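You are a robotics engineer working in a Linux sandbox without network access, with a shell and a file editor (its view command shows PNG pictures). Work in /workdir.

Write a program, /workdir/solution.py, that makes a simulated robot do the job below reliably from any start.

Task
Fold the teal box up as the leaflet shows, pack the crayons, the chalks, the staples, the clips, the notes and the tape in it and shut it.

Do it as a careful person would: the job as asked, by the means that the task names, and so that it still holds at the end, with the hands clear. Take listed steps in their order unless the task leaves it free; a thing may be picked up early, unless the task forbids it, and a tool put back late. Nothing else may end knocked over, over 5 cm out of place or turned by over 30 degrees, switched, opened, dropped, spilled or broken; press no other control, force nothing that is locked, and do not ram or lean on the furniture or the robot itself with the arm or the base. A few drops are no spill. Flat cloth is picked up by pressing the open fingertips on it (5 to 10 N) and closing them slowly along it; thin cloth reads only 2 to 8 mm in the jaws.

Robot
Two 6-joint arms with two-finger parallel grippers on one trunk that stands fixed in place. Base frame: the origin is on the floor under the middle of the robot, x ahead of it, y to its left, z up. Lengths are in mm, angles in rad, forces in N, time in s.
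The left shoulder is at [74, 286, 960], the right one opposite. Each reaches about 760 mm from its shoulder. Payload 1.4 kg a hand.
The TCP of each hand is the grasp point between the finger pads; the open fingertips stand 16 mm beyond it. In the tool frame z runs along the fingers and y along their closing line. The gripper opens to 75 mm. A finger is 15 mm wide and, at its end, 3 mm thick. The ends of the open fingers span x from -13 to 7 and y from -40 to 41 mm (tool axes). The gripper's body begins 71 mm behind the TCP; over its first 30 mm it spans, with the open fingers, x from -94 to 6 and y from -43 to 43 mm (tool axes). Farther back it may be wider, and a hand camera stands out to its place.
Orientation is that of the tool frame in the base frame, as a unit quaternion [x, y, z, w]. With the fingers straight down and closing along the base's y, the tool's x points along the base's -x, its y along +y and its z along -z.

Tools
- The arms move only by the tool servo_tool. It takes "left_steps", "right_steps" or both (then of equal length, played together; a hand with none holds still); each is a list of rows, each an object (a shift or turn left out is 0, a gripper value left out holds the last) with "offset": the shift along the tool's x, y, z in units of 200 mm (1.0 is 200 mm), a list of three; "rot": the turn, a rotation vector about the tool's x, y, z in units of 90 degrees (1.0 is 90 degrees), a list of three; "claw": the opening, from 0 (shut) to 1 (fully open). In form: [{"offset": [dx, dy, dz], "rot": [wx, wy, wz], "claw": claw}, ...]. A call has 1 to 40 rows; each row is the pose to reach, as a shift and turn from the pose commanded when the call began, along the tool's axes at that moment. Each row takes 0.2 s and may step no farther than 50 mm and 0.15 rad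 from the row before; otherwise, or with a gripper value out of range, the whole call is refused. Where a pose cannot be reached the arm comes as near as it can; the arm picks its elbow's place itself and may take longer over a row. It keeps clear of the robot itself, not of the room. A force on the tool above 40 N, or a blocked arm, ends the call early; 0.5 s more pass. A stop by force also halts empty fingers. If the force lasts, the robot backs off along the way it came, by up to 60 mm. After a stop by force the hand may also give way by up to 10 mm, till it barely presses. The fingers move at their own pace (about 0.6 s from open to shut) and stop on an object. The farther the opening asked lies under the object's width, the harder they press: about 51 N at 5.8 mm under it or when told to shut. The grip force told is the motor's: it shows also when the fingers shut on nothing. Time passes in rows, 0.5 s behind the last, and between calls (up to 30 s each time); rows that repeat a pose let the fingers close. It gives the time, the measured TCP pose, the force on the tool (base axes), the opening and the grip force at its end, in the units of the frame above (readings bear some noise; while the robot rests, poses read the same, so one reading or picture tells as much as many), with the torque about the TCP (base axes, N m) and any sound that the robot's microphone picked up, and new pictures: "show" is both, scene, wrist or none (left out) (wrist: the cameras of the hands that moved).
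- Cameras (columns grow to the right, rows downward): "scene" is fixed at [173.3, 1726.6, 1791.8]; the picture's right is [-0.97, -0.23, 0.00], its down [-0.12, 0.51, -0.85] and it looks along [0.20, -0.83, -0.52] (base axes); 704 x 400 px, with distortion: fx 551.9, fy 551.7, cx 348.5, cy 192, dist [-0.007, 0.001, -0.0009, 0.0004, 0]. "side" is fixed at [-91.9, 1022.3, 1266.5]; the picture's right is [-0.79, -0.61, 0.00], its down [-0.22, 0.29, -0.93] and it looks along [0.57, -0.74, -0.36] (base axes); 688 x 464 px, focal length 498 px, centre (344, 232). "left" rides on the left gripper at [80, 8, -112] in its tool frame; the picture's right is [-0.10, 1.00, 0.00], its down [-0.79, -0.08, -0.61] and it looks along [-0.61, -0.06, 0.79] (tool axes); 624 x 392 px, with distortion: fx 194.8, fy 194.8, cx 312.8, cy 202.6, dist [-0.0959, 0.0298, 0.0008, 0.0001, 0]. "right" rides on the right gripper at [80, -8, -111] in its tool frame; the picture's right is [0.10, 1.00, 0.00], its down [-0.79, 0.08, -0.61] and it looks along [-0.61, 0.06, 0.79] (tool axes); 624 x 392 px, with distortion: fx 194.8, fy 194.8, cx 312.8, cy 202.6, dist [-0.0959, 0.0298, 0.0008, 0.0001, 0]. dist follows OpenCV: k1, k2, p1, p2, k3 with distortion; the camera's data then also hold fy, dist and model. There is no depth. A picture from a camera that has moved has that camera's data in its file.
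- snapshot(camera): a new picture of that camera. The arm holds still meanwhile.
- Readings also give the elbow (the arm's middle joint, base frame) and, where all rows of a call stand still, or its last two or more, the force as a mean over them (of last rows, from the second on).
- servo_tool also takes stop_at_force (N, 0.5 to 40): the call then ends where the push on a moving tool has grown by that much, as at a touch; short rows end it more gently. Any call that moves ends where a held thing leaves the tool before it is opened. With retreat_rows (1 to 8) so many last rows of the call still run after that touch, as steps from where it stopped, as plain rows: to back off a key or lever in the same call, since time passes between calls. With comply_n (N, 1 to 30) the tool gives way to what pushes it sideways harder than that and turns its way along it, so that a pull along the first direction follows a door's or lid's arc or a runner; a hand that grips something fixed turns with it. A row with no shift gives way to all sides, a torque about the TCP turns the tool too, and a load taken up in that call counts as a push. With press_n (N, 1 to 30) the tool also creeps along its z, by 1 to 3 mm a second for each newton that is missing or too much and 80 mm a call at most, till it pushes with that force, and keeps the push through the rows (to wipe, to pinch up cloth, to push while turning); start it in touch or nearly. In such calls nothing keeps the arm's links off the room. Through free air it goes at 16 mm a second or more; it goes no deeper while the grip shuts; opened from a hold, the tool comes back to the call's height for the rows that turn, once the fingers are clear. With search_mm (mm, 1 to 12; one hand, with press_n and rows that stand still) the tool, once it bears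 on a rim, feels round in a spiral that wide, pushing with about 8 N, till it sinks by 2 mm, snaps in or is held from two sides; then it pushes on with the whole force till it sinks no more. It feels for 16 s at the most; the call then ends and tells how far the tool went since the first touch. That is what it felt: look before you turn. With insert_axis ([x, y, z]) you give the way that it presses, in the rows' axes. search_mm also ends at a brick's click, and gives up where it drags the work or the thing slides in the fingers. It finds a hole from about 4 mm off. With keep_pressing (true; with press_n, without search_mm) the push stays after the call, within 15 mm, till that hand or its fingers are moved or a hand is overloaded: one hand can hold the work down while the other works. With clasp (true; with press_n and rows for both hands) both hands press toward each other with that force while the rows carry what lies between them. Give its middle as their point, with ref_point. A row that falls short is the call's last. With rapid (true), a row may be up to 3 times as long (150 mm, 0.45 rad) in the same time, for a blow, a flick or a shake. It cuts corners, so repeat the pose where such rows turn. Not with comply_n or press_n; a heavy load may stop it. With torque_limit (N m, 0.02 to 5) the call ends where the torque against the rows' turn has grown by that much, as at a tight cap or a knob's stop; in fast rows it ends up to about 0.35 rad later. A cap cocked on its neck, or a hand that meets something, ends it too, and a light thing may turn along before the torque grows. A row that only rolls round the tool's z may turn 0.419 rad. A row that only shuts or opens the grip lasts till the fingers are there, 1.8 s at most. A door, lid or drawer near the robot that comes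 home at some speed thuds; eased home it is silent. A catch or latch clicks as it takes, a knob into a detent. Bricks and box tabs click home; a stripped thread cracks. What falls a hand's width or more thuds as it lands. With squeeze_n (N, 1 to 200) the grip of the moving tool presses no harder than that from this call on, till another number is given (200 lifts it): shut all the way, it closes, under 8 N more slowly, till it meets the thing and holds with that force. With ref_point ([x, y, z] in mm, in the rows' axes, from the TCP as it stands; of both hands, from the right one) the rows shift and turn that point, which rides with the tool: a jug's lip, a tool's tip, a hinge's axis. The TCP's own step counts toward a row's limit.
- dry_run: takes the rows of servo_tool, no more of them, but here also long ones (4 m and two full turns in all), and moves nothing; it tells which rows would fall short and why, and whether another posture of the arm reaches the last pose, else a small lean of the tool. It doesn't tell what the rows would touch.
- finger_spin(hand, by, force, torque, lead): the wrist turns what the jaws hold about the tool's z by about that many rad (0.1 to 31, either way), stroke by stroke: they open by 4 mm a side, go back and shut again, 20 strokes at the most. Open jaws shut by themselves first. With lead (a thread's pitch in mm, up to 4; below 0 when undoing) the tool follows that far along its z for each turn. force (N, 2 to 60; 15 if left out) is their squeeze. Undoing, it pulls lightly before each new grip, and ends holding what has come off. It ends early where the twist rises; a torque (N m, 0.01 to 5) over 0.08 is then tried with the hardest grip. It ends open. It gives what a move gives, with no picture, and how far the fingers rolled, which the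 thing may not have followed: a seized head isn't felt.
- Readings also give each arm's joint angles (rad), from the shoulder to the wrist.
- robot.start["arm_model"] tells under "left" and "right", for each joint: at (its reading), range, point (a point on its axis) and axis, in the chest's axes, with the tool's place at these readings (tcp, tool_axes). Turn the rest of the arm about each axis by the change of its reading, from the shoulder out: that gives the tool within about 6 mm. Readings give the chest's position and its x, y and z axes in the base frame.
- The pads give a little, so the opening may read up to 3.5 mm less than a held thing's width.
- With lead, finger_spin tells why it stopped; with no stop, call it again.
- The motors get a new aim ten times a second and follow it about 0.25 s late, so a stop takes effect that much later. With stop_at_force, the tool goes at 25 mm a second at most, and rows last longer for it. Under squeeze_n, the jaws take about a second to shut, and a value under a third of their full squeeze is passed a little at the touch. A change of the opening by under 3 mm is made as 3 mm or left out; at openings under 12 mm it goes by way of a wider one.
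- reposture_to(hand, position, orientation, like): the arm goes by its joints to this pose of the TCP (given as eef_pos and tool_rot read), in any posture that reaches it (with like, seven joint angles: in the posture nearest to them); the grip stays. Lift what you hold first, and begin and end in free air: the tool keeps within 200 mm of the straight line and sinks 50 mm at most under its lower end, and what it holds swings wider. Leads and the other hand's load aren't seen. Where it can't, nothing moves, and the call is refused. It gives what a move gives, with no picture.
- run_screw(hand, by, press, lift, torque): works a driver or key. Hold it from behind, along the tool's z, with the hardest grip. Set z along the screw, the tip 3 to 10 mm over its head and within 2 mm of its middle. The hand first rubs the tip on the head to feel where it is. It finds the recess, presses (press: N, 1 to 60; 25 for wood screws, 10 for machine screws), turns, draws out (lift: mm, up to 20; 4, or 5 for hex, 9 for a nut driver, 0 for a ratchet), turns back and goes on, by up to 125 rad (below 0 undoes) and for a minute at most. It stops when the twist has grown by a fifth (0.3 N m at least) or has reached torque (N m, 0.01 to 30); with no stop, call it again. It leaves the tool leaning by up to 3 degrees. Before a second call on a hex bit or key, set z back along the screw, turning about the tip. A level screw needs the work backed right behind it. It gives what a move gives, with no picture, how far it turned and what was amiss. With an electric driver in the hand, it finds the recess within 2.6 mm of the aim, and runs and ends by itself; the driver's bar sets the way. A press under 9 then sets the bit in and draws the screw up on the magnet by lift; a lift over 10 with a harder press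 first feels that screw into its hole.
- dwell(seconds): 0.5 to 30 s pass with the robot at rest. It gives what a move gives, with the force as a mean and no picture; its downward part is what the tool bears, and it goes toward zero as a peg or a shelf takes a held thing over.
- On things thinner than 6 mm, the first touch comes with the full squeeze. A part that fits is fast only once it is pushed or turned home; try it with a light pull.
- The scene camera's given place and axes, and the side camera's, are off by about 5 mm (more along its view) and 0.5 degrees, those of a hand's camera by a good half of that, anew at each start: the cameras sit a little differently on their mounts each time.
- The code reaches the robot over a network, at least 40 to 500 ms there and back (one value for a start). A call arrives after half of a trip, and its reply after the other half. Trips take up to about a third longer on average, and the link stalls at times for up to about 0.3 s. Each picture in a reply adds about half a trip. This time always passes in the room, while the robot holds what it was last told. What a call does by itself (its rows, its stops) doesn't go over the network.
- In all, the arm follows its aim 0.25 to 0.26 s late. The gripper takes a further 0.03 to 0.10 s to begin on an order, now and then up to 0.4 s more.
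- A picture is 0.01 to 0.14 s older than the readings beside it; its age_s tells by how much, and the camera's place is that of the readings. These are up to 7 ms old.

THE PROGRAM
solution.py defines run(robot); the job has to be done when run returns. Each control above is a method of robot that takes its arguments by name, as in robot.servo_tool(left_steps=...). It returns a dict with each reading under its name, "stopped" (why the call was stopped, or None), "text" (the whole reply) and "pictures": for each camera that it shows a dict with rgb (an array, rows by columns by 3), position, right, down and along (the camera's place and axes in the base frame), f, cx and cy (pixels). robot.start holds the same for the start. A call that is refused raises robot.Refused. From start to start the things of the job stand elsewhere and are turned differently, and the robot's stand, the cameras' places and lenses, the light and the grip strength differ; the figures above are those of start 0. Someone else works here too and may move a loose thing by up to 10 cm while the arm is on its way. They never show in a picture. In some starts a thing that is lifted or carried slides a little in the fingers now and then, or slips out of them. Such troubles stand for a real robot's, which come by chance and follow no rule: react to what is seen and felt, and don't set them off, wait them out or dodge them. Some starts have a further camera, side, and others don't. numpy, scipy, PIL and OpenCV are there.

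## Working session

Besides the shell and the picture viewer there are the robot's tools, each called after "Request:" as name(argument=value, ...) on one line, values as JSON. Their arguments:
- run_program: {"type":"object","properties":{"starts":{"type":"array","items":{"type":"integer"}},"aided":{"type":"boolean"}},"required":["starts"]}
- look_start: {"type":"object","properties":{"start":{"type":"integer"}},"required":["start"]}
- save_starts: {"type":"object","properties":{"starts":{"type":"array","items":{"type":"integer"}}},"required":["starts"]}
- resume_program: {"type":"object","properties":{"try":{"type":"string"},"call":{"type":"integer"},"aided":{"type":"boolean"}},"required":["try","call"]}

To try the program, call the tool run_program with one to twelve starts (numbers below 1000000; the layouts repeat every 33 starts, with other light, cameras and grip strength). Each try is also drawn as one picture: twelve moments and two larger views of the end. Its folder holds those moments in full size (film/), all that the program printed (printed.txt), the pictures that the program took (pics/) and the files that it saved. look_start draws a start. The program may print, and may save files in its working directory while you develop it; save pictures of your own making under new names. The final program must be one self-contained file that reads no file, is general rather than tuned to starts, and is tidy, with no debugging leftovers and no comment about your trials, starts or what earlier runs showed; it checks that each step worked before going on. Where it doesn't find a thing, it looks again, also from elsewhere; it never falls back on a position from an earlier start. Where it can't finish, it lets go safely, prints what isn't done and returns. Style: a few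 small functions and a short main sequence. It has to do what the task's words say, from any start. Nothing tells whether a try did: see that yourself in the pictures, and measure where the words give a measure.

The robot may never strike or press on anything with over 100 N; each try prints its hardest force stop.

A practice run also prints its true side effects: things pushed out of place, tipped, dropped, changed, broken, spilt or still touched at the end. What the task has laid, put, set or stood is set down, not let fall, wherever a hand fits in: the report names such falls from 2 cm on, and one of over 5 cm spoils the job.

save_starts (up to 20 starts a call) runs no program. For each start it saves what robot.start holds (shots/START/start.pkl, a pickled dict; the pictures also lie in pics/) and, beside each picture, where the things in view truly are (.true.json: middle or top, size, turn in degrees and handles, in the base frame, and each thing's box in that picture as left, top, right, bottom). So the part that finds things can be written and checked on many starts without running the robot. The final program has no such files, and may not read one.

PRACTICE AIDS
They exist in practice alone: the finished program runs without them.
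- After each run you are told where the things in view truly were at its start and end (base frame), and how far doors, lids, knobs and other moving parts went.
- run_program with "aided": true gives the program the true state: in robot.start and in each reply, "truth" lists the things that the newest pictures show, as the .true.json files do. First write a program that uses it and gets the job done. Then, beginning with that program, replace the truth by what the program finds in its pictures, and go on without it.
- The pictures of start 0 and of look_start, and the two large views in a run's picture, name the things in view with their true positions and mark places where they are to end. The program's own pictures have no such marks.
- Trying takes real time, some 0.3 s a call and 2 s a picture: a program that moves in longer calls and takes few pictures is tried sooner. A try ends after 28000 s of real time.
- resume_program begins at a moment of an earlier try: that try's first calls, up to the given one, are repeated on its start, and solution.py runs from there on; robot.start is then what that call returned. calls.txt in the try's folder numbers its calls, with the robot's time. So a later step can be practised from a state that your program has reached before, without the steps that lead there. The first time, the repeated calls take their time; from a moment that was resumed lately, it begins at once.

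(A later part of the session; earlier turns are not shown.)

```bash
cd /workdir; ls runs | tail -40; cat runs/055*/solution.py; cat runs/055*/printed.txt | tail -60; cat runs/065*/solution.py; cat runs/065*/printed.txt
```

```text
047_start15
048_start15
049_start15
050_start15
051_start15
052_start15
053_start15
054_start15
055_start15
056_start15
057_start15
058_start15
059_start15
060_start15
061_start15
062_start15
063_start15
064_start15
065_start15
066_start15
067_start15
068_start15
069_start15
070_start15
071_start15
072_start15
073_start15
074_start0
074_start11
074_start4
074_start8
075_start15
076_start15
077_start15
078_start15
079_start15
080_start15
081_start15
082_start15
083_start15
import sys; sys.path.insert(0,'/workdir')
from dbg import *
def run(robot):
    job=begin(robot,('050_start15',223)); arm=job.left
    park(job,job.right)
    tip_over(job,arm,'front wall',70)
    look(job,arm,[{'front wall':a} for a in (0,15,30)]); mark(job)
    assert job.angles['front wall']>12
    lock_wall(job,arm,job.right,-20,1)
    look(job,arm,[{'front wall':90,'wall top':90,'inner wall':90,'left front ear':90,'right front ear':90,'left side':90,'right side':90},{'front wall':50,'wall top':45,'inner wall':30},{'front wall':50,'wall top':45,'inner wall':0}]); mark(job)
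  grip [-106.8  -55.    11. ] [ 0.  -0.4 -0.9] [-0.  -0.9  0.4] 0.26 7.0
227 seel ok 0.91/0.04 d[ 1.1 -2.6  4.4] rs:90 rfe:79 rbe:-46 ls:88 lfe:79 lbe:-43 | ls:88 lfe:78 lbe:-43 rfe:79 box 474,141,741 -86 t0
231 tip l [-106.1  -58.8   18.1] F [-0.4  5.3  8.8] o 2.2 lfe:78 ls:88 fw:22 lbe:-42 bw:-1 rfe:79 box 469,140,769 -86 t22
233 tip l [-105.8  -69.5   21. ] F [-0.8  3.5  7.5] o 2.2 lfe:84 ls:88 fw:45 lbe:-42 bw:-1 rfe:82 box 453,139,794 -85 t45
235 tip l [-105.8  -80.4   21. ] F [-1.5 -1.9 12.6] o 2.2 lfe:87 ls:87 fw:68 lbe:-42 bw:-1 rfe:86 box 428,138,810 -85 t68
237 back l [-106.7  -52.6   15.6] F [-0.7 -2.5  1.3] o 2.2 lfe:83 ls:88 fw:33 lbe:-42 rfe:78 box 474,139,742 -86 t0
240 seel ok 0.88/0.04 d[ 1.3 -5.2  1.4] fw:32 rs:87 rfe:79 rbe:-47 ls:88 lfe:79 lbe:-43 | ls:89 lfe:84 lbe:-42 fw:32 rfe:78 box 474,134,741 -86 t0
== 240 
243 seel ok 0.85/0.01 d[-2.7 -0.9 -4.6] fw:33 rs:86 rfe:78 rbe:-47 ls:90 lfe:83 lbe:-43 | fw:32 lfe:84 rfe:78 ls:89 rs:85 box 474,134,741 -86 t0
  hold [60.  55.   3.1] [ 0.1  0.5 -0.8] 25.0 11.0 0.16
248 up l [-26.4 -71.2  76.9] F [-2.2 -6.6  3. ] o 54.6 iw:13 wt:21 rs:83 rbe:-45 fw:91 lfe:91 rfe:92 box 481,138,741 -90 t0
250 bend l [-25.  -57.9  64.4] F [-0.4 -4.9  3.7] o 54.9 iw:13 wt:48 fw:91 rs:84 rbe:-45 lfe:92 rfe:94 box 481,138,741 -90 t0
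252 top l [-23.9 -54.   52.4] F [-0.5 -1.7  5. ] o 55.2 wt:70 iw:12 fw:91 rs:87 rbe:-45 lfe:92 rfe:95 box 481,138,741 -90 t0
254 level l [-23.7 -59.5  36.2] F [-0.  -0.3  6.2] o 55.2 wt:98 iw:16 fw:89 rs:90 lfe:90 rbe:-45 rfe:90 box 481,138,741 -90 t0
256 break l [-26.7 -65.7  12.8] F [-0.3  0.8  4. ] o 44.3 fw:89 iw:60 wt:97 lfe:90 rs:90 rbe:-45 rfe:90 box 481,138,741 -90 t0
258 down l [-27.7 -58.3   5.2] F [2.  3.2 3.4] o 30.7 iw:61 fw:89 wt:97 lfe:90 rs:90 rbe:-45 rfe:90 box 480,138,741 -89 t0
260 shut l [-24.6 -64.1   7.1] F [ 0.3  4.7 -0.6] o 8.7 fw:90 iw:109 wt:71 lfe:90 rs:90 rbe:-45 rfe:90 box 479,137,741 -89 t0
265 seel ok 0.77/0.02 d[ 6.2  3.1 -0.1] fw:90 wt:90 iw:90 rs:92 rfe:90 rbe:-46 ls:89 lfe:90 lbe:-43 | wt:70 iw:108 fw:90 lfe:90 rfe:90 ls:90 rs:90 box 479,137,741 -88 t0
== 265 
import sys; sys.path.insert(0,'/workdir')
from dbg import *
def run(robot):
    job=begin(robot,('064_start15',322)); arm=job.left; rb=job.robot
    fold_ear(job,'right back ear')
    crease(job,'left wing',166,88,['right wing','tuck'])
    crease(job,'right wing',166,88,['tuck'])
    crease(job,'tuck',166,88)
    raise_wall(job,'back wall',80)
   left arrange 72 -> [383 115 -90] [5.]
325 seel ok 0.96/0.04 d[-0.5  1.2 -3.9] fw:90 wt:90 iw:90 rs:90 rfe:90 rbe:-47 ls:90 lfe:90 lbe:96 | ls:90 wt:86 lbe:89 iw:93 fw:89 rs:90 box 482,137,741 -88 t0
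332 seel ok 0.92/0.04 d[ 0.8  4.4 -0.6] fw:90 wt:90 iw:90 rs:90 rfe:90 rbe:-47 ls:90 lfe:90 lbe:96 | ls:90 wt:86 lbe:89 iw:93 fw:89 rs:90 box 393,112,742 -91 t0
   right choose 7
336 seer ok 0.96/0.06 d[ 2.   2.  -4.7] fw:90 wt:90 iw:90 rs:90 rfe:90 rbe:-45 ls:90 lfe:90 lbe:93 | rbe:-45 rs:90 wt:86 iw:93 fw:89 box 393,112,742 -91 t0
   left choose hold [-55.   10.    3.2] [ 0.2 -0.1 -1. ] hands 48 walls 16 room 0.20
342 ear r [85.5 49.3 19.4] F [-3.1  3.7  0. ] o 0.0 rbe:167 ls:90 rs:92 lbe:89 iw:93 fw:89 wt:86 box 393,112,741 -91 t0
347 seer ok 0.98/0.01 d[-1.1 -0.2  3.8] fw:90 wt:90 iw:90 rs:90 rfe:90 rbe:91 ls:90 lfe:90 lbe:91 | rbe:89 rs:92 lbe:89 wt:86 iw:93 box 393,112,741 -91 t0
== 347 
   left arrange 25 -> [ 333  290 -150] [ 0. 12.  0.]
351 seel ok 0.89/0.04 d[ 0.5 -2.5 -0.3] fw:90 wt:90 iw:90 rs:90 rfe:90 rbe:92 ls:90 lfe:90 lbe:91 | ls:90 lbe:89 wt:86 iw:93 fw:89 rbe:89 rs:92 box 393,112,741 -91 t0
358 seel ok 0.89/0.04 d[ 0.   1.7 -1.4] fw:90 wt:90 iw:90 rs:90 rfe:90 rbe:92 ls:90 lfe:90 lbe:92 | ls:90 wt:86 lbe:89 iw:93 fw:89 rbe:89 rs:92 box 346,287,742 -151 t0
   left choose 0
361 seel ok 0.97/0.01 d[ 6.3 -0.3  7. ] fw:90 wt:90 iw:90 rs:90 rfe:90 rbe:89 ls:90 lfe:90 lbe:89 | lbe:89 ls:90 rbe:89 box 346,287,742 -151 t0
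  ! 366 ['stopped in row 6 (left hand): the force on the tool passed its limit at 40 N (the readings are from after the stop); the commanded pose is now the mea']
372 seel ok 0.99/0.02 d[-8.1 -2.1 -0.7] fw:90 wt:90 iw:90 rs:90 rfe:90 rbe:89 ls:90 lfe:90 lbe:89 | llw:5 lbe:89 ls:90 rbe:89 box 342,287,742 -152 t0
== 372 
   left choose 0
375 seel ok 0.98/0.01 d[2.9 0.3 2. ] fw:90 wt:90 iw:90 rs:90 rfe:90 rbe:89 ls:90 lfe:90 lbe:89 | llw:5 lbe:89 ls:90 rbe:89 box 342,287,742 -152 t0
382 pry l [-106.5  182.4   11.2] F [-2.  -0.7 16.8] o 32.5 llw:60 lbe:89 ls:90 rbe:89 box 343,287,742 -152 t0
386 seel ok 0.96/0.01 d[-4.1 -3.2 -0.4] fw:90 wt:90 iw:90 rs:90 rfe:90 rbe:89 ls:90 lfe:90 lbe:88 lw:29 | llw:28 lbe:89 ls:90 rbe:89 box 341,286,742 -153 t0
== 386 
   left choose 0
389 seel ok 0.96/0.01 d[-0.7 -0.6 -1.5] fw:90 wt:90 iw:90 rs:90 rfe:90 rbe:89 ls:90 lfe:90 lbe:89 lw:29 | llw:28 lbe:89 ls:90 rbe:89 box 341,286,742 -153 t0
  ! 393 ['stopped in row 2 (left hand): the force on the tool passed its limit at 40 N (the readings are from after the stop); the commanded pose is now the mea']
399 seel ok 0.95/0.02 d[-0.2 -1.2  0.5] fw:90 wt:90 iw:90 rs:90 rfe:90 rbe:89 ls:90 lfe:90 lbe:89 lw:29 | llw:28 lbe:89 ls:90 rbe:89 box 341,286,742 -153 t0
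== 399 
   left choose 0
402 seel ok 0.97/0.01 d[ 1.  -0.8 -0.5] fw:90 wt:90 iw:90 rs:90 rfe:90 rbe:89 ls:90 lfe:90 lbe:89 lw:29 | llw:28 lbe:89 ls:90 rbe:89 box 341,286,742 -153 t0
407 fold 36 132 42 26 l [-68.5 180.9   6.6] F [-2.2  0.4 19.9] o 21.1 llw:144 lbe:89 rbe:89 ls:90 box 342,286,742 -153 t0
411 seel ok 0.98/0.01 d[-0.3 -0.4  0.8] fw:90 wt:90 iw:90 rs:90 rfe:90 rbe:89 ls:90 lfe:90 lbe:89 lw:79 | llw:78 lbe:89 ls:90 rbe:89 box 341,284,742 -153 t0
== 411 
   left choose 0
414 seel ok 0.94/0.01 d[-2.  -0.8 -1.7] fw:90 wt:90 iw:90 rs:90 rfe:90 rbe:89 ls:90 lfe:90 lbe:89 lw:79 | llw:78 lbe:89 ls:90 rbe:89 box 341,284,742 -153 t0
419 fold 42 132 40 34 l [-68.4 184.4  10. ] F [-1.1  1.1 18.5] o 29.4 llw:133 lbe:89 rbe:89 ls:90 box 342,284,742 -153 t0
422 flat l [-60.1 183.7   2.3] F [-6.9  1.2 21.9] o 32.2 llw:146 lbe:89 ls:90 rbe:89 box 335,281,742 -153 t0
425 seel BAD 0.80/0.01 d[-27.3 -11.4   2.3] fw:90 wt:90 iw:90 rs:90 rfe:90 rbe:89 ls:90 lfe:90 lbe:89 lw:84 | llw:86 lbe:89 ls:90 rbe:89 box 325,285,742 -158 t0
428 seel ok 0.94/0.02 d[ 0.8  1.2 -3.6] fw:90 wt:90 iw:90 rs:90 rfe:90 rbe:89 ls:90 lfe:90 lbe:89 lw:86 | llw:86 lbe:89 ls:90 rbe:89 box 325,285,742 -158 t0
== 428 
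   left choose 0
431 seel ok 0.92/0.01 d[-0.5 -2.   1.4] fw:90 wt:90 iw:90 rs:90 rfe:90 rbe:89 ls:90 lfe:90 lbe:88 lw:87 | llw:86 lbe:89 ls:90 rbe:89 box 325,285,742 -158 t0
436 fold 42 132 40 34 l [-66.6 182.7   8.6] F [-1.   0.8 21.3] o 29.4 llw:134 lbe:89 rbe:89 ls:90 box 325,285,742 -158 t0
439 flat l [-57.9 182.7   2.4] F [-7.2  1.2 21.5] o 31.9 llw:148 lbe:89 ls:90 rbe:89 box 317,283,742 -158 t0
442 seel BAD 0.88/0.02 d[-28.9  -9.2   1.5] fw:90 wt:90 iw:90 rs:90 rfe:90 rbe:88 ls:90 lfe:90 lbe:89 lw:84 | llw:87 lbe:89 ls:90 rbe:89 box 308,288,742 -163 t0
445 seel ok 0.97/0.01 d[ 0.8  0.8 -2.5] fw:90 wt:90 iw:90 rs:90 rfe:90 rbe:89 ls:90 lfe:90 lbe:88 lw:88 | llw:87 lbe:89 ls:90 rbe:89 box 308,288,742 -163 t0
== 445 
   left arrange 240 -> [358 290 -15] [0. 0.]
448 seel ok 0.86/0.03 d[-2.2 -1.8 -4.3] fw:90 wt:90 iw:90 rs:90 rfe:90 rbe:90 ls:90 lfe:90 lbe:88 lw:88 | ls:90 lbe:89 wt:86 iw:93 fw:89 llw:87 rbe:89 box 308,288,742 -163 t0
455 seel ok 0.88/0.05 d[-1.1  3.6 -7.7] fw:90 wt:90 iw:90 rs:90 rfe:90 rbe:90 ls:90 lfe:90 lbe:89 lw:88 | ls:90 lbe:89 wt:86 iw:93 fw:89 llw:87 rbe:89 box 370,289,742 -16 t0
   left choose 0
458 seel ok 0.94/0.01 d[ 2.6  0.8 13.2] fw:90 wt:90 iw:90 rs:90 rfe:90 rbe:90 ls:90 lfe:90 lbe:89 lw:88 | rbe:89 rs:92 llw:87 lbe:89 box 370,289,742 -16 t0
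461 seel ok 0.94/0.01 d[0.4 1.3 0. ] fw:90 wt:90 iw:90 rs:90 rfe:90 rbe:90 ls:90 lfe:90 lbe:89 lw:88 | rbe:89 rs:92 llw:87 lbe:89 box 370,289,742 -16 t0
468 pry l [ 94.1 182.1  -3.3] F [ 1.8  2.3 12. ] o 0.0 rlw:4 rbe:89 rs:92 llw:87 lbe:89 box 372,289,742 -16 t0
472 seel ok 0.99/0.01 d[-5.2  2.4 -0.5] fw:90 wt:90 iw:90 rs:90 rfe:90 rbe:89 ls:90 lfe:90 lbe:89 lw:87 | rlw:4 rbe:89 rs:92 llw:87 box 369,290,742 -15 t0
== 472 
   left choose 0
475 seel ok 0.91/0.01 d[1.9 0.6 1.5] fw:90 wt:90 iw:90 rs:90 rfe:90 rbe:89 ls:90 lfe:90 lbe:89 lw:87 | rlw:4 rbe:89 rs:92 llw:87 lbe:89 box 369,290,742 -15 t0
482 pry l [ 93.7 184.3  -3.3] F [ 1.8  1.5 12.5] o 0.0 rlw:4 rbe:89 rs:92 llw:87 lbe:89 box 371,290,742 -15 t0
486 seel ok 0.96/0.00 d[-5.7  1.4 -1.7] fw:90 wt:90 iw:90 rs:90 rfe:90 rbe:89 ls:90 lfe:90 lbe:89 lw:87 | rlw:4 rbe:89 rs:92 llw:87 box 368,290,742 -14 t0
== 486 
   left choose 0
489 seel ok 0.92/0.01 d[0.8 0.2 1.1] fw:90 wt:90 iw:90 rs:90 rfe:90 rbe:89 ls:90 lfe:90 lbe:89 lw:88 | rlw:4 rbe:89 rs:92 llw:87 lbe:89 box 368,290,742 -14 t0
496 pry l [104.9 185.2   9.2] F [ 2.9  0.4 15.8] o 32.2 rlw:52 rbe:89 rs:92 llw:87 lbe:89 box 368,290,742 -14 t0
500 seel ok 0.97/0.01 d[-7.4  2.9 -1.7] fw:90 wt:90 iw:90 rs:90 rfe:90 rbe:88 rw:24 ls:90 lfe:90 lbe:89 lw:87 | rlw:23 rbe:89 rs:92 llw:87 box 365,290,742 -13 t0
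== 500 
   left choose 0
503 seel ok 0.95/0.01 d[-0.7  0.4 -0.1] fw:90 wt:90 iw:90 rs:90 rfe:90 rbe:88 rw:24 ls:90 lfe:90 lbe:89 lw:88 | rlw:23 rbe:89 rs:92 llw:87 lbe:89 box 365,290,742 -13 t0
508 fold 34 132 42 24 l [ 72.1 183.9   3.2] F [ 2.6  1.6 17.7] o 18.9 rlw:135 rbe:89 llw:87 rs:92 lbe:89 box 365,290,742 -12 t0
512 seel ok 0.94/0.01 d[-4.2  2.4  0.7] fw:90 wt:90 iw:90 rs:90 rfe:90 rbe:88 rw:71 ls:90 lfe:90 lbe:89 lw:87 | rlw:71 rbe:89 rs:92 llw:87 lbe:89 box 362,291,742 -12 t0
== 512 
   left choose 0
515 seel ok 0.92/0.01 d[-2.5  1.6 -0.7] fw:90 wt:90 iw:90 rs:90 rfe:90 rbe:87 rw:71 ls:90 lfe:90 lbe:89 lw:87 | rlw:71 rbe:89 rs:92 llw:87 lbe:89 box 362,291,742 -12 t0
520 fold 42 132 40 34 l [ 67.5 182.9   7. ] F [ 2.3  1.7 17. ] o 30.1 rlw:132 rbe:89 llw:87 lbe:89 rs:92 box 363,291,742 -12 t0
523 flat l [ 50.7 182.1  -0.3] F [ 6.3  1.1 19.8] o 32.5 rlw:158 rbe:89 llw:87 rs:92 lbe:89 box 352,292,742 -11 t0
526 seel BAD 0.95/0.02 d[-23.2   4.2   0.3] fw:90 wt:90 iw:90 rs:90 rfe:90 rbe:88 rw:92 ls:90 lfe:90 lbe:89 lw:88 | rlw:94 rbe:89 rs:92 llw:87 lbe:89 box 346,291,742 -9 t0
529 seel ok 0.96/0.01 d[-0.4 -0.9 -1.9] fw:90 wt:90 iw:90 rs:90 rfe:90 rbe:87 rw:94 ls:90 lfe:90 lbe:89 lw:87 | rlw:94 rbe:89 rs:92 lbe:89 llw:87 box 346,291,742 -9 t0
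== 529 
   left choose 0
532 seel ok 0.87/0.02 d[-2.7 -0.6 -0.4] fw:90 wt:90 iw:90 rs:90 rfe:90 rbe:86 rw:94 ls:90 lfe:90 lbe:89 lw:87 | llw:87 rlw:94 lbe:89 rbe:89 ls:90 box 346,291,742 -9 t0
539 pry l [-19.7 263.7  12.6] F [-0.6  6.3 20.7] o 32.2 lf:53 llw:87 rlw:94 lbe:89 rbe:89 ls:90 box 346,291,742 -9 t0
543 seel ok 0.90/0.02 d[ 1.5 -6.3 -1.3] fw:90 wt:90 iw:90 tuck:22 rs:90 rfe:90 rbe:86 rw:94 ls:90 lfe:90 lbe:90 lw:87 | lf:24 llw:87 rlw:94 lbe:89 rbe:89 ls:90 box 346,286,742 -9 t0
== 543 
   left choose 0
546 seel ok 0.87/0.02 d[-1.   1.3  0.2] fw:90 wt:90 iw:90 tuck:22 rs:90 rfe:90 rbe:86 rw:94 ls:90 lfe:90 lbe:90 lw:87 | lf:24 llw:87 rlw:94 lbe:89 rbe:89 ls:90 box 346,286,742 -9 t0
551 fold 33 132 42 24 l [-19.3 234.    6.4] F [-1.1  5.  23.7] o 18.6 lf:130 llw:87 rlw:94 lbe:88 rbe:89 ls:90 box 346,286,742 -9 t0
555 seel ok 0.88/0.02 d[ 3.  -6.1 -0.1] fw:90 wt:90 iw:90 tuck:69 rs:90 rfe:90 rbe:86 rw:94 ls:90 lfe:90 lbe:90 lw:87 | lf:70 llw:87 rlw:94 lbe:88 rbe:89 ls:90 box 346,281,742 -10 t0
== 555 
   left choose 0
558 seel ok 0.92/0.01 d[-1.   0.8 -1.3] fw:90 wt:90 iw:90 tuck:68 rs:90 rfe:90 rbe:87 rw:94 ls:90 lfe:90 lbe:90 lw:88 | lf:70 llw:87 rlw:94 lbe:88 rbe:89 ls:90 box 346,281,742 -10 t0
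563 fold 43 132 39 35 l [-20.1 220.9  10.4] F [ 0.7 -0.1 28.3] o 30.4 lf:136 llw:87 rlw:94 lbe:88 rbe:89 ls:90 box 346,281,742 -10 t0
566 flat l [-20.8 210.8   4.6] F [ 0.7  8.3 24.7] o 32.5 lf:153 llw:87 rlw:94 lbe:88 rbe:89 ls:90 box 344,271,742 -10 t0
569 seel ok 0.87/0.04 d[ -2.5 -20.    0.8] fw:90 wt:90 iw:90 tuck:92 rs:90 rfe:90 rbe:86 rw:94 ls:90 lfe:90 lbe:90 lw:88 | lf:92 llw:87 rlw:94 lbe:88 rbe:89 ls:90 box 342,261,742 -9 t0
== 569 
   left arrange 168 -> [408 220 -15] [28.]
572 seel ok 0.84/0.03 d[4.8 2.6 2.5] fw:90 wt:90 iw:90 tuck:93 rs:90 rfe:90 rbe:86 rw:94 ls:90 lfe:90 lbe:91 lw:88 | rs:92 wt:86 rbe:89 iw:93 fw:89 lbe:88 ls:90 box 342,261,742 -9 t0
579 seel ok 0.87/0.03 d[3.2 5.8 0.7] fw:90 wt:90 iw:90 tuck:92 rs:90 rfe:90 rbe:86 rw:94 ls:90 lfe:90 lbe:91 lw:88 | rs:91 wt:86 rbe:89 iw:93 fw:89 lbe:88 ls:90 box 420,217,742 -16 t0
   left choose 29
582 seel ok 0.83/0.02 d[-3.8  4.3 -7.8] fw:90 wt:90 iw:90 tuck:91 rs:90 rfe:90 rbe:88 rw:95 ls:90 lfe:90 lbe:91 lw:88 | ls:90 lbe:88 wt:86 iw:93 fw:89 rbe:89 rs:91 box 420,217,742 -16 t0
587 tip l [-106.9   72.9   69.4] F [-1.3 -1.8 10.8] o 2.2 ls:90 lbe:89 llw:87 iw:93 bw:81 fw:89 wt:86 box 438,283,815 -17 t81
591 seel BAD 0.83/0.02 d[4.4 3.5 0.3] fw:90 wt:90 iw:90 bw:33 tuck:91 rs:90 rfe:90 rbe:90 rw:95 ls:90 lfe:90 lbe:91 lw:88 | ls:90 lbe:88 wt:86 iw:93 fw:89 bw:33 llw:87 box 423,220,741 -17 t0
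594 seel ok 0.87/0.01 d[ 0.4 -4.3  5.4] fw:90 wt:90 iw:90 bw:32 tuck:91 rs:90 rfe:90 rbe:88 rw:95 ls:90 lfe:90 lbe:91 lw:88 | bw:33 lbe:88 lf:91 llw:87 rbe:88 rlw:94 ls:90 box 423,220,741 -17 t0
== 594 
```

```bash
cd /workdir; for r in 056 057 058 059 060; do echo "#### $r"; sed -n '3,30p' runs/${r}_start15/solution.py; cat runs/${r}_start15/printed.txt | cut -c1-150; done
```

```text
#### 056
def run(robot):
    job=begin(robot,('055_start15',265)); arm=job.left; rb=job.robot
    print([k for k in robot.start.keys()])
    spot=job.from_shoulder(arm,np.array([0,-69.,50]),10)
    hover(job,arm,spot,0,40)
    job.move(arm,job.aims([shift(0,0,10)@spot]))
    for f in (3,8,14,20,28):
        job.move(arm,job.aims([spot],0,f),step=4,squeeze_n=200)
        print([l for l in rb.r['text'].split('\n') if not l.startswith(('left_','right_','chest'))], rb.r.get('sound'))
        trace(job,arm,f'press {f}')
    job.move(arm,job.aims([spot,shift(0,0,60)@spot]))
    look(job,arm); mark(job)
    print(rb.fresh['inner wall'] if 'inner wall' in rb.fresh else rb.fresh.keys())
['stopped', 'text', 'time_s', 'left_eef_pos', 'left_tool_rot', 'left_wrist_force', 'left_torque', 'left_opening', 'left_gripper_force', 'left_joint an
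268 seel ok 0.66/0.02 d[ 2.9  4.6 -0.5] fw:86 wt:90 iw:90 rs:91 rfe:90 rbe:-46 ls:91 lfe:90 lbe:-42 | wt:70 iw:108 fw:90 rfe:90 lfe:90 rs:90 ls:90 box
['time_s: 569.7', "left joints allow a turn about the tool's z of: [2.094, -2.094]"] None
271 press 3 l [ -2.1 -72.6  51. ] F [0.8 0.5 6.6] o 0.0 wt:70 iw:107 fw:90 lfe:90 rfe:90 ls:90 rs:90 box 479,137,741 -88 t0
['time_s: 571.5', "left joints allow a turn about the tool's z of: [2.094, -2.094]"] None
273 press 8 l [ -1.9 -73.1  50.3] F [ 1.3  0.6 11.6] o 0.0 wt:70 iw:107 fw:90 lfe:90 rfe:90 ls:90 rs:90 box 479,137,741 -88 t0
['time_s: 573.2', "left joints allow a turn about the tool's z of: [2.094, -2.094]"] None
275 press 14 l [ -2.1 -73.5  49.5] F [ 1.7 -0.1 17. ] o 0.0 wt:70 iw:107 fw:90 lfe:90 rfe:90 ls:90 rs:90 box 479,137,741 -88 t0
['time_s: 575.0', "left joints allow a turn about the tool's z of: [2.094, -2.094]"] None
277 press 20 l [ -1.5 -74.   48.6] F [ 1.1 -0.3 21.8] o 0.0 wt:71 iw:106 fw:90 lfe:90 rfe:90 ls:90 rs:90 box 479,137,741 -88 t0
['time_s: 576.9', "left joints allow a turn about the tool's z of: [2.094, -2.094]"] None
279 press 28 l [ -3.7 -77.3  44.2] F [ 0.2  0.5 28. ] o 0.0 wt:71 iw:106 fw:90 lfe:90 rfe:90 ls:90 rs:90 box 479,137,741 -88 t0
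282 seel ok 0.63/0.02 d[ 1.1  1.3 -0.5] fw:84 wt:90 iw:90 rs:90 rfe:90 rbe:-46 ls:91 lfe:90 lbe:-42 | wt:70 iw:106 fw:90 lfe:90 rfe:90 ls:90 rs:90 box
== 282 
{'name': 'teal box inner wall', 'centre': [412.0, 135.0, 767.0], 'handles': [[413.0, 136.0, 753.0]], 'moves': 'turns', 'axis': [-0.03, 1.0, 0.0], 'piv
#### 057
def run(robot):
    job=begin(robot,('055_start15',265)); arm=job.left; rb=job.robot
    job.angles.update({'wall top':70,'inner wall':108})
    def at(z,y=-70.7,lean=0): return pointing([-20,y,z],90,lean,90)@turn(Y,-20)
    hover(job,arm,at(14),34,60)
    job.move(arm,job.aims([at(60),at(14)]),step=12)
    def say(tag):
        trace(job,arm,tag); print('   ',[rb.fresh[k]['now'] for k in ('front wall','wall top','inner wall') if k in rb.fresh])
    for f in (12,20,30,45):
        job.move(arm,job.aims([at(14)]*6,0,3),squeeze_n=f); say(f'sq {f}')
    job.move(arm,job.aims([at(14)]*2,0,15),squeeze_n=20); say(f'down 15')
    job.move(arm,job.aims([at(14)]*2,0,26),squeeze_n=20); say(f'down 26')
    job.move(arm,job.aims([at(14)]*2,0,0)+job.aims([at(14)]*3,34)+job.aims([at(90)]))
    look(job,arm); mark(job)
268 seel ok 0.78/0.01 d[ 0.3  2.1 -0.6] fw:90 wt:70 iw:108 rs:91 rfe:90 rbe:-46 ls:89 lfe:90 lbe:-43 | wt:70 iw:108 fw:90 ls:90 rs:90 lbe:-42 rbe:-45 
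271 sq 12 l [-22.3 -74.6   8.1] F [1.3 0.4 0.6] o 10.8 fw:90 iw:108 wt:70 lfe:90 ls:90 rs:90 lbe:-42 box 474,137,741 -88 t0
    [89.7, 69.9, 107.7]
273 sq 20 l [-22.8 -75.7   7.4] F [0.5 0.2 2.5] o 9.0 fw:90 iw:110 wt:70 lfe:90 ls:90 rs:90 lbe:-42 box 475,137,741 -88 t0
    [90.0, 69.8, 110.3]
275 sq 30 l [-22.5 -75.1   8. ] F [1.9 0.2 2.6] o 8.7 fw:90 iw:110 wt:70 lfe:90 ls:90 rs:90 lbe:-42 box 475,137,741 -88 t0
    [90.0, 69.8, 110.3]
277 sq 45 l [-22.5 -75.1   8. ] F [0.4 0.5 2.4] o 8.4 fw:90 iw:110 wt:70 lfe:90 ls:90 rs:90 lbe:-42 box 475,137,741 -88 t0
    [90.0, 69.7, 110.4]
279 down 15 l [-23.1 -77.6   5.8] F [ 1.9  1.  12. ] o 8.7 fw:90 iw:110 wt:70 lfe:90 ls:90 rs:90 lbe:-42 box 475,137,742 -88 t0
    [90.0, 69.9, 110.2]
281 down 26 l [-24.7 -81.5   2.9] F [ 1.6  2.2 22.7] o 8.7 fw:90 iw:109 wt:72 lfe:90 ls:90 rs:90 lbe:-42 box 475,137,742 -88 t0
    [89.9, 71.5, 108.6]
284 seel BAD 0.13/0.94 d[ 0. -0.  0.] fw:90 wt:70 iw:108 rs:91 rfe:90 rbe:-46 ls:89 lfe:90 lbe:-44 | iw:79 fw:85 wt:64 lfe:89 ls:90 rs:90 lbe:-42 box 
288 seel BAD 0.07/0.56 d[ 0. -0.  0.] fw:91 wt:70 iw:108 rs:91 rfe:90 rbe:-46 ls:89 lfe:90 lbe:-43 | iw:90 fw:87 wt:63 lfe:89 ls:90 rs:90 bw:2 lbe:-42
  ! 289 ['stopped in row 5 (left hand): the held thing left the tool; the commanded pose is now the measured one']
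291 seel BAD 0.19/0.51 d[ 0. -0.  0.] fw:90 wt:70 iw:108 rs:91 rfe:90 rbe:-46 ls:89 lfe:90 lbe:-43 | fw:86 iw:85 lfe:89 wt:63 ls:90 rs:90 lbe:-42 box 
296 seel BAD 0.11/1.08 d[ 0. -0.  0.] fw:91 wt:70 iw:108 rs:91 rfe:90 rbe:-46 ls:88 lfe:90 lbe:-43 | fw:86 iw:82 wt:63 lfe:89 ls:90 rs:90 bw:2 lbe:-42
Traceback (most recent call last):
  File "solution.py", line 16, in run
    look(job,arm); mark(job)
    ~~~~^^^^^^^^^
  File "/workdir/sol.py", line 621, in look
    overview(job, arm, guesses)
    ~~~~~~~~^^^^^^^^^^^^^^^^^^^
  File "/workdir/sol.py", line 613, in overview
    raise Failed('the box was lost from sight')
sol.Failed: the box was lost from sight
#### 058
def run(robot):
    job=begin(robot,('055_start15',265)); arm=job.left; rb=job.robot
    job.angles.update({'wall top':70,'inner wall':108})
    def at(z,y=-68,lean=0): return pointing([-10,y,z],90,lean,90)@turn(Y,-20)
    hover(job,arm,at(22),34,60)
    job.move(arm,job.aims([at(60),at(22)]),step=8)
    def say(tag):
        trace(job,arm,tag); print('   ',[rb.fresh[k]['now'] for k in ('front wall','wall top','inner wall') if k in rb.fresh],rb.r['left_gripper_force'])
    job.move(arm,job.aims([at(22)]*6,0,0),squeeze_n=30); say(f'sq 30')
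    for f in (22,18,15,13):
        job.move(arm,job.aims([at(22)]*3,0,12),squeeze_n=f); say(f'sq {f}')
    job.move(arm,job.aims([at(18)]*3,0,22),squeeze_n=13); say(f'down 22')
    job.move(arm,job.aims([at(14)]*3,0,28),squeeze_n=13); say(f'down 28')
    job.move(arm,job.aims([at(14)]*3,0,8),squeeze_n=9); say(f'9')
    job.move(arm,job.aims([at(14)]*3,60,0),squeeze_n=200); say('open')
    job.move(arm,job.aims([at(90)]))
    look(job,arm); mark(job)
268 seel ok 0.73/0.01 d[-0.   0.4 -0.3] fw:90 wt:70 iw:108 rs:92 rfe:90 rbe:-46 ls:89 lfe:90 lbe:-43 | wt:70 iw:108 fw:90 ls:90 rs:90 lbe:-42 rbe:-45 
271 sq 30 l [-10.4 -70.3  18.8] F [-0.5 -1.3  1.2] o 8.7 iw:110 fw:90 wt:70 lfe:90 ls:90 rs:90 lbe:-42 box 479,137,742 -89 t0
Traceback (most recent call last):
  File "solution.py", line 11, in run
    job.move(arm,job.aims([at(22)]*6,0,0),squeeze_n=30); say(f'sq 30')
                                                         ~~~^^^^^^^^^^
  File "solution.py", line 10, in say
    trace(job,arm,tag); print('   ',[rb.fresh[k]['now'] for k in ('front wall','wall top','inner wall') if k in rb.fresh],rb.r['left_gripper_force'])
                                                                                                                          ~~~~^^^^^^^^^^^^^^^^^^^^^^
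KeyError: 'left_gripper_force'
#### 059
def run(robot):
    job=begin(robot,('055_start15',265)); arm=job.left; rb=job.robot
    job.angles.update({'wall top':70,'inner wall':108})
    def at(z,y=-68,lean=0): return pointing([-10,y,z],90,lean,90)@turn(Y,-20)
    hover(job,arm,at(22),34,60)
    job.move(arm,job.aims([at(60),at(22)]),step=8)
    def say(tag):
        trace(job,arm,tag); print('   ',[rb.fresh[k]['now'] for k in ('front wall','wall top','inner wall') if k in rb.fresh])
    job.move(arm,job.aims([at(22)]*6,0,0),squeeze_n=30); say(f'sq 30')
    for f in (22,18,15,13):
        job.move(arm,job.aims([at(22)]*3,0,12),squeeze_n=f); say(f'sq {f}')
    job.move(arm,job.aims([at(18)]*3,0,22),squeeze_n=13); say(f'down 22')
    job.move(arm,job.aims([at(14)]*3,0,28),squeeze_n=13); say(f'down 28')
    job.move(arm,job.aims([at(14)]*3,0,8),squeeze_n=9); say(f'9')
    job.move(arm,job.aims([at(14)]*3,60,0),squeeze_n=200); say('open')
    job.move(arm,job.aims([at(90)]))
    look(job,arm); mark(job)
268 seel ok 0.74/0.01 d[ 0.6  1.  -0.2] fw:90 wt:71 iw:109 rs:92 rfe:90 rbe:-46 ls:90 lfe:90 lbe:-43 | wt:70 iw:108 fw:90 lfe:90 ls:90 rs:90 lbe:-42 b
271 sq 30 l [-11.4 -69.3  20. ] F [-0.3 -1.3  1.2] o 8.7 iw:110 fw:90 wt:70 lfe:90 ls:90 rs:90 lbe:-42 box 479,137,742 -88 t0
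    [90.0, 70.3, 109.8]
273 sq 22 l [-12.3 -71.4  17.8] F [ 1.3  0.4 12.1] o 8.7 iw:110 fw:90 wt:70 lfe:90 ls:90 rs:90 lbe:-42 box 479,137,742 -88 t0
    [90.0, 70.5, 109.6]
275 sq 18 l [-12.3 -71.4  17.8] F [ 1.1  0.4 12.9] o 8.7 iw:110 fw:90 wt:70 lfe:90 ls:90 rs:90 lbe:-42 box 479,137,742 -88 t0
    [90.0, 70.5, 109.6]
277 sq 15 l [-12.3 -71.4  17.8] F [ 0.4  0.1 13.2] o 8.7 iw:110 fw:90 wt:71 lfe:90 ls:90 rs:90 lbe:-42 box 479,137,742 -88 t0
    [90.0, 70.6, 109.6]
279 sq 13 l [-12.3 -71.4  17.8] F [ 1.  -1.1 12.7] o 8.7 iw:110 fw:90 wt:71 lfe:90 ls:90 rs:90 lbe:-42 box 479,137,742 -88 t0
    [90.0, 70.6, 109.5]
281 down 22 l [-13.  -75.   15.4] F [ 0.4 -0.7 24.2] o 8.7 iw:109 fw:90 wt:71 lfe:90 ls:90 rs:90 lbe:-42 box 479,137,742 -88 t0
    [90.0, 70.8, 109.3]
283 down 28 l [-14.3 -78.   10.3] F [ 0.6  0.5 29.5] o 8.7 iw:108 fw:90 wt:72 lfe:90 ls:90 rs:90 lbe:-42 box 479,137,742 -88 t0
    [89.9, 71.8, 108.4]
285 9 l [-11.6 -70.8  17.6] F [-0.3 -1.3 15.1] o 8.7 iw:108 fw:90 wt:72 lfe:90 ls:90 rs:90 lbe:-42 box 479,137,742 -88 t0
    [89.9, 72.5, 107.7]
287 open l [-12.1 -76.2   9.3] F [ 0.6 -0.5  0.1] o 59.5 fw:90 iw:104 wt:74 lfe:90 ls:90 rs:90 lbe:-42 box 482,137,741 -88 t0
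    [89.6, 74.4, 104.3]
290 seel ok 0.74/0.01 d[3.8 1.1 1.2] fw:90 wt:71 iw:109 rs:92 rfe:90 rbe:-46 ls:90 lfe:90 lbe:-43 | wt:74 iw:104 fw:90 ls:90 rs:90 lbe:-42 rbe:-45 box
== 290 
#### 060
def run(robot):
    job=begin(robot,('059_start15',290)); arm=job.left; rb=job.robot
    job.angles.update({'wall top':74,'inner wall':104})
    def at(z,y=-66): return pointing([0,y,z],90,4,0)
    print(arm.solve(job.frame@at(50)))
    hover(job,arm,at(50),60,45)
    job.move(arm,job.aims([at(60)]))
    def say(tag):
        trace(job,arm,tag); print('   ',[rb.fresh[k]['now'] for k in ('front wall','wall top','inner wall') if k in rb.fresh])
    for f in (3,8,14,20,26,30):
        job.move(arm,job.aims([at(50)],60,f),step=4,squeeze_n=200); say(f'press {f}')
    job.move(arm,job.aims([at(50),at(110)]))
    look(job,arm); mark(job)
(array([0.4, 0.7, 1.6, 0.7, 1.6, 0.4]), np.float64(0.793746722455463))
293 seel BAD 0.42/0.01 d[0. 0. 0.] fw:88 wt:74 iw:104 rs:93 rfe:90 rbe:-46 ls:93 lfe:90 lbe:-43 | wt:74 iw:104 fw:90 ls:90 rs:90 lbe:-42 rbe:-45 box 4
297 seel ok 0.84/0.02 d[ 2.5  1.3 -1.4] fw:85 wt:74 iw:104 rs:91 rfe:90 rbe:-46 ls:89 lfe:90 lbe:-42 | wt:74 iw:104 fw:90 rs:90 ls:90 rbe:-45 lbe:-42 
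301 seel BAD 0.39/0.02 d[-0.  0.  0.] fw:84 wt:74 iw:104 rs:91 rfe:90 rbe:-46 ls:90 lfe:90 lbe:-42 | wt:74 iw:104 fw:90 rs:90 ls:90 rbe:-45 lbe:-42 bo
305 seel ok 0.79/0.01 d[ 0.9 -0.2 -0.3] fw:84 wt:73 iw:104 rs:91 rfe:90 rbe:-46 ls:89 lfe:90 lbe:-42 | wt:74 iw:104 fw:90 ls:90 rs:90 lbe:-42 rbe:-45 
309 seel BAD 0.40/0.02 d[ 0. -0.  0.] fw:82 wt:72 iw:104 rs:90 rfe:90 rbe:-46 ls:89 lfe:90 lbe:-42 | wt:74 iw:104 fw:90 rs:90 ls:90 rbe:-45 lbe:-42 bo
313 seel ok 0.77/0.01 d[ 0.1 -0.2 -0.9] fw:85 wt:71 iw:104 rs:91 rfe:90 rbe:-46 ls:89 lfe:90 lbe:-42 | wt:74 iw:104 fw:90 rs:90 ls:90 lbe:-42 rbe:-45 
317 seel BAD 0.40/0.02 d[ 0.  0. -0.] fw:83 wt:71 iw:104 rs:90 rfe:90 rbe:-46 ls:90 lfe:90 lbe:-42 | wt:74 iw:104 fw:90 ls:90 rs:90 lbe:-42 rbe:-45 bo
321 seel ok 0.81/0.01 d[-0.3 -0.   0.2] fw:85 wt:69 iw:104 rs:91 rfe:90 rbe:-46 ls:89 lfe:90 lbe:-42 | wt:74 iw:104 fw:90 rs:90 ls:90 rbe:-45 lbe:-42 
Traceback (most recent call last):
  File "solution.py", line 8, in run
    hover(job,arm,at(50),60,45)
    ~~~~~^^^^^^^^^^^^^^^^^^^^^^
  File "/workdir/sol.py", line 803, in hover
    raise Failed('the box does not lie still')
sol.Failed: the box does not lie still
```

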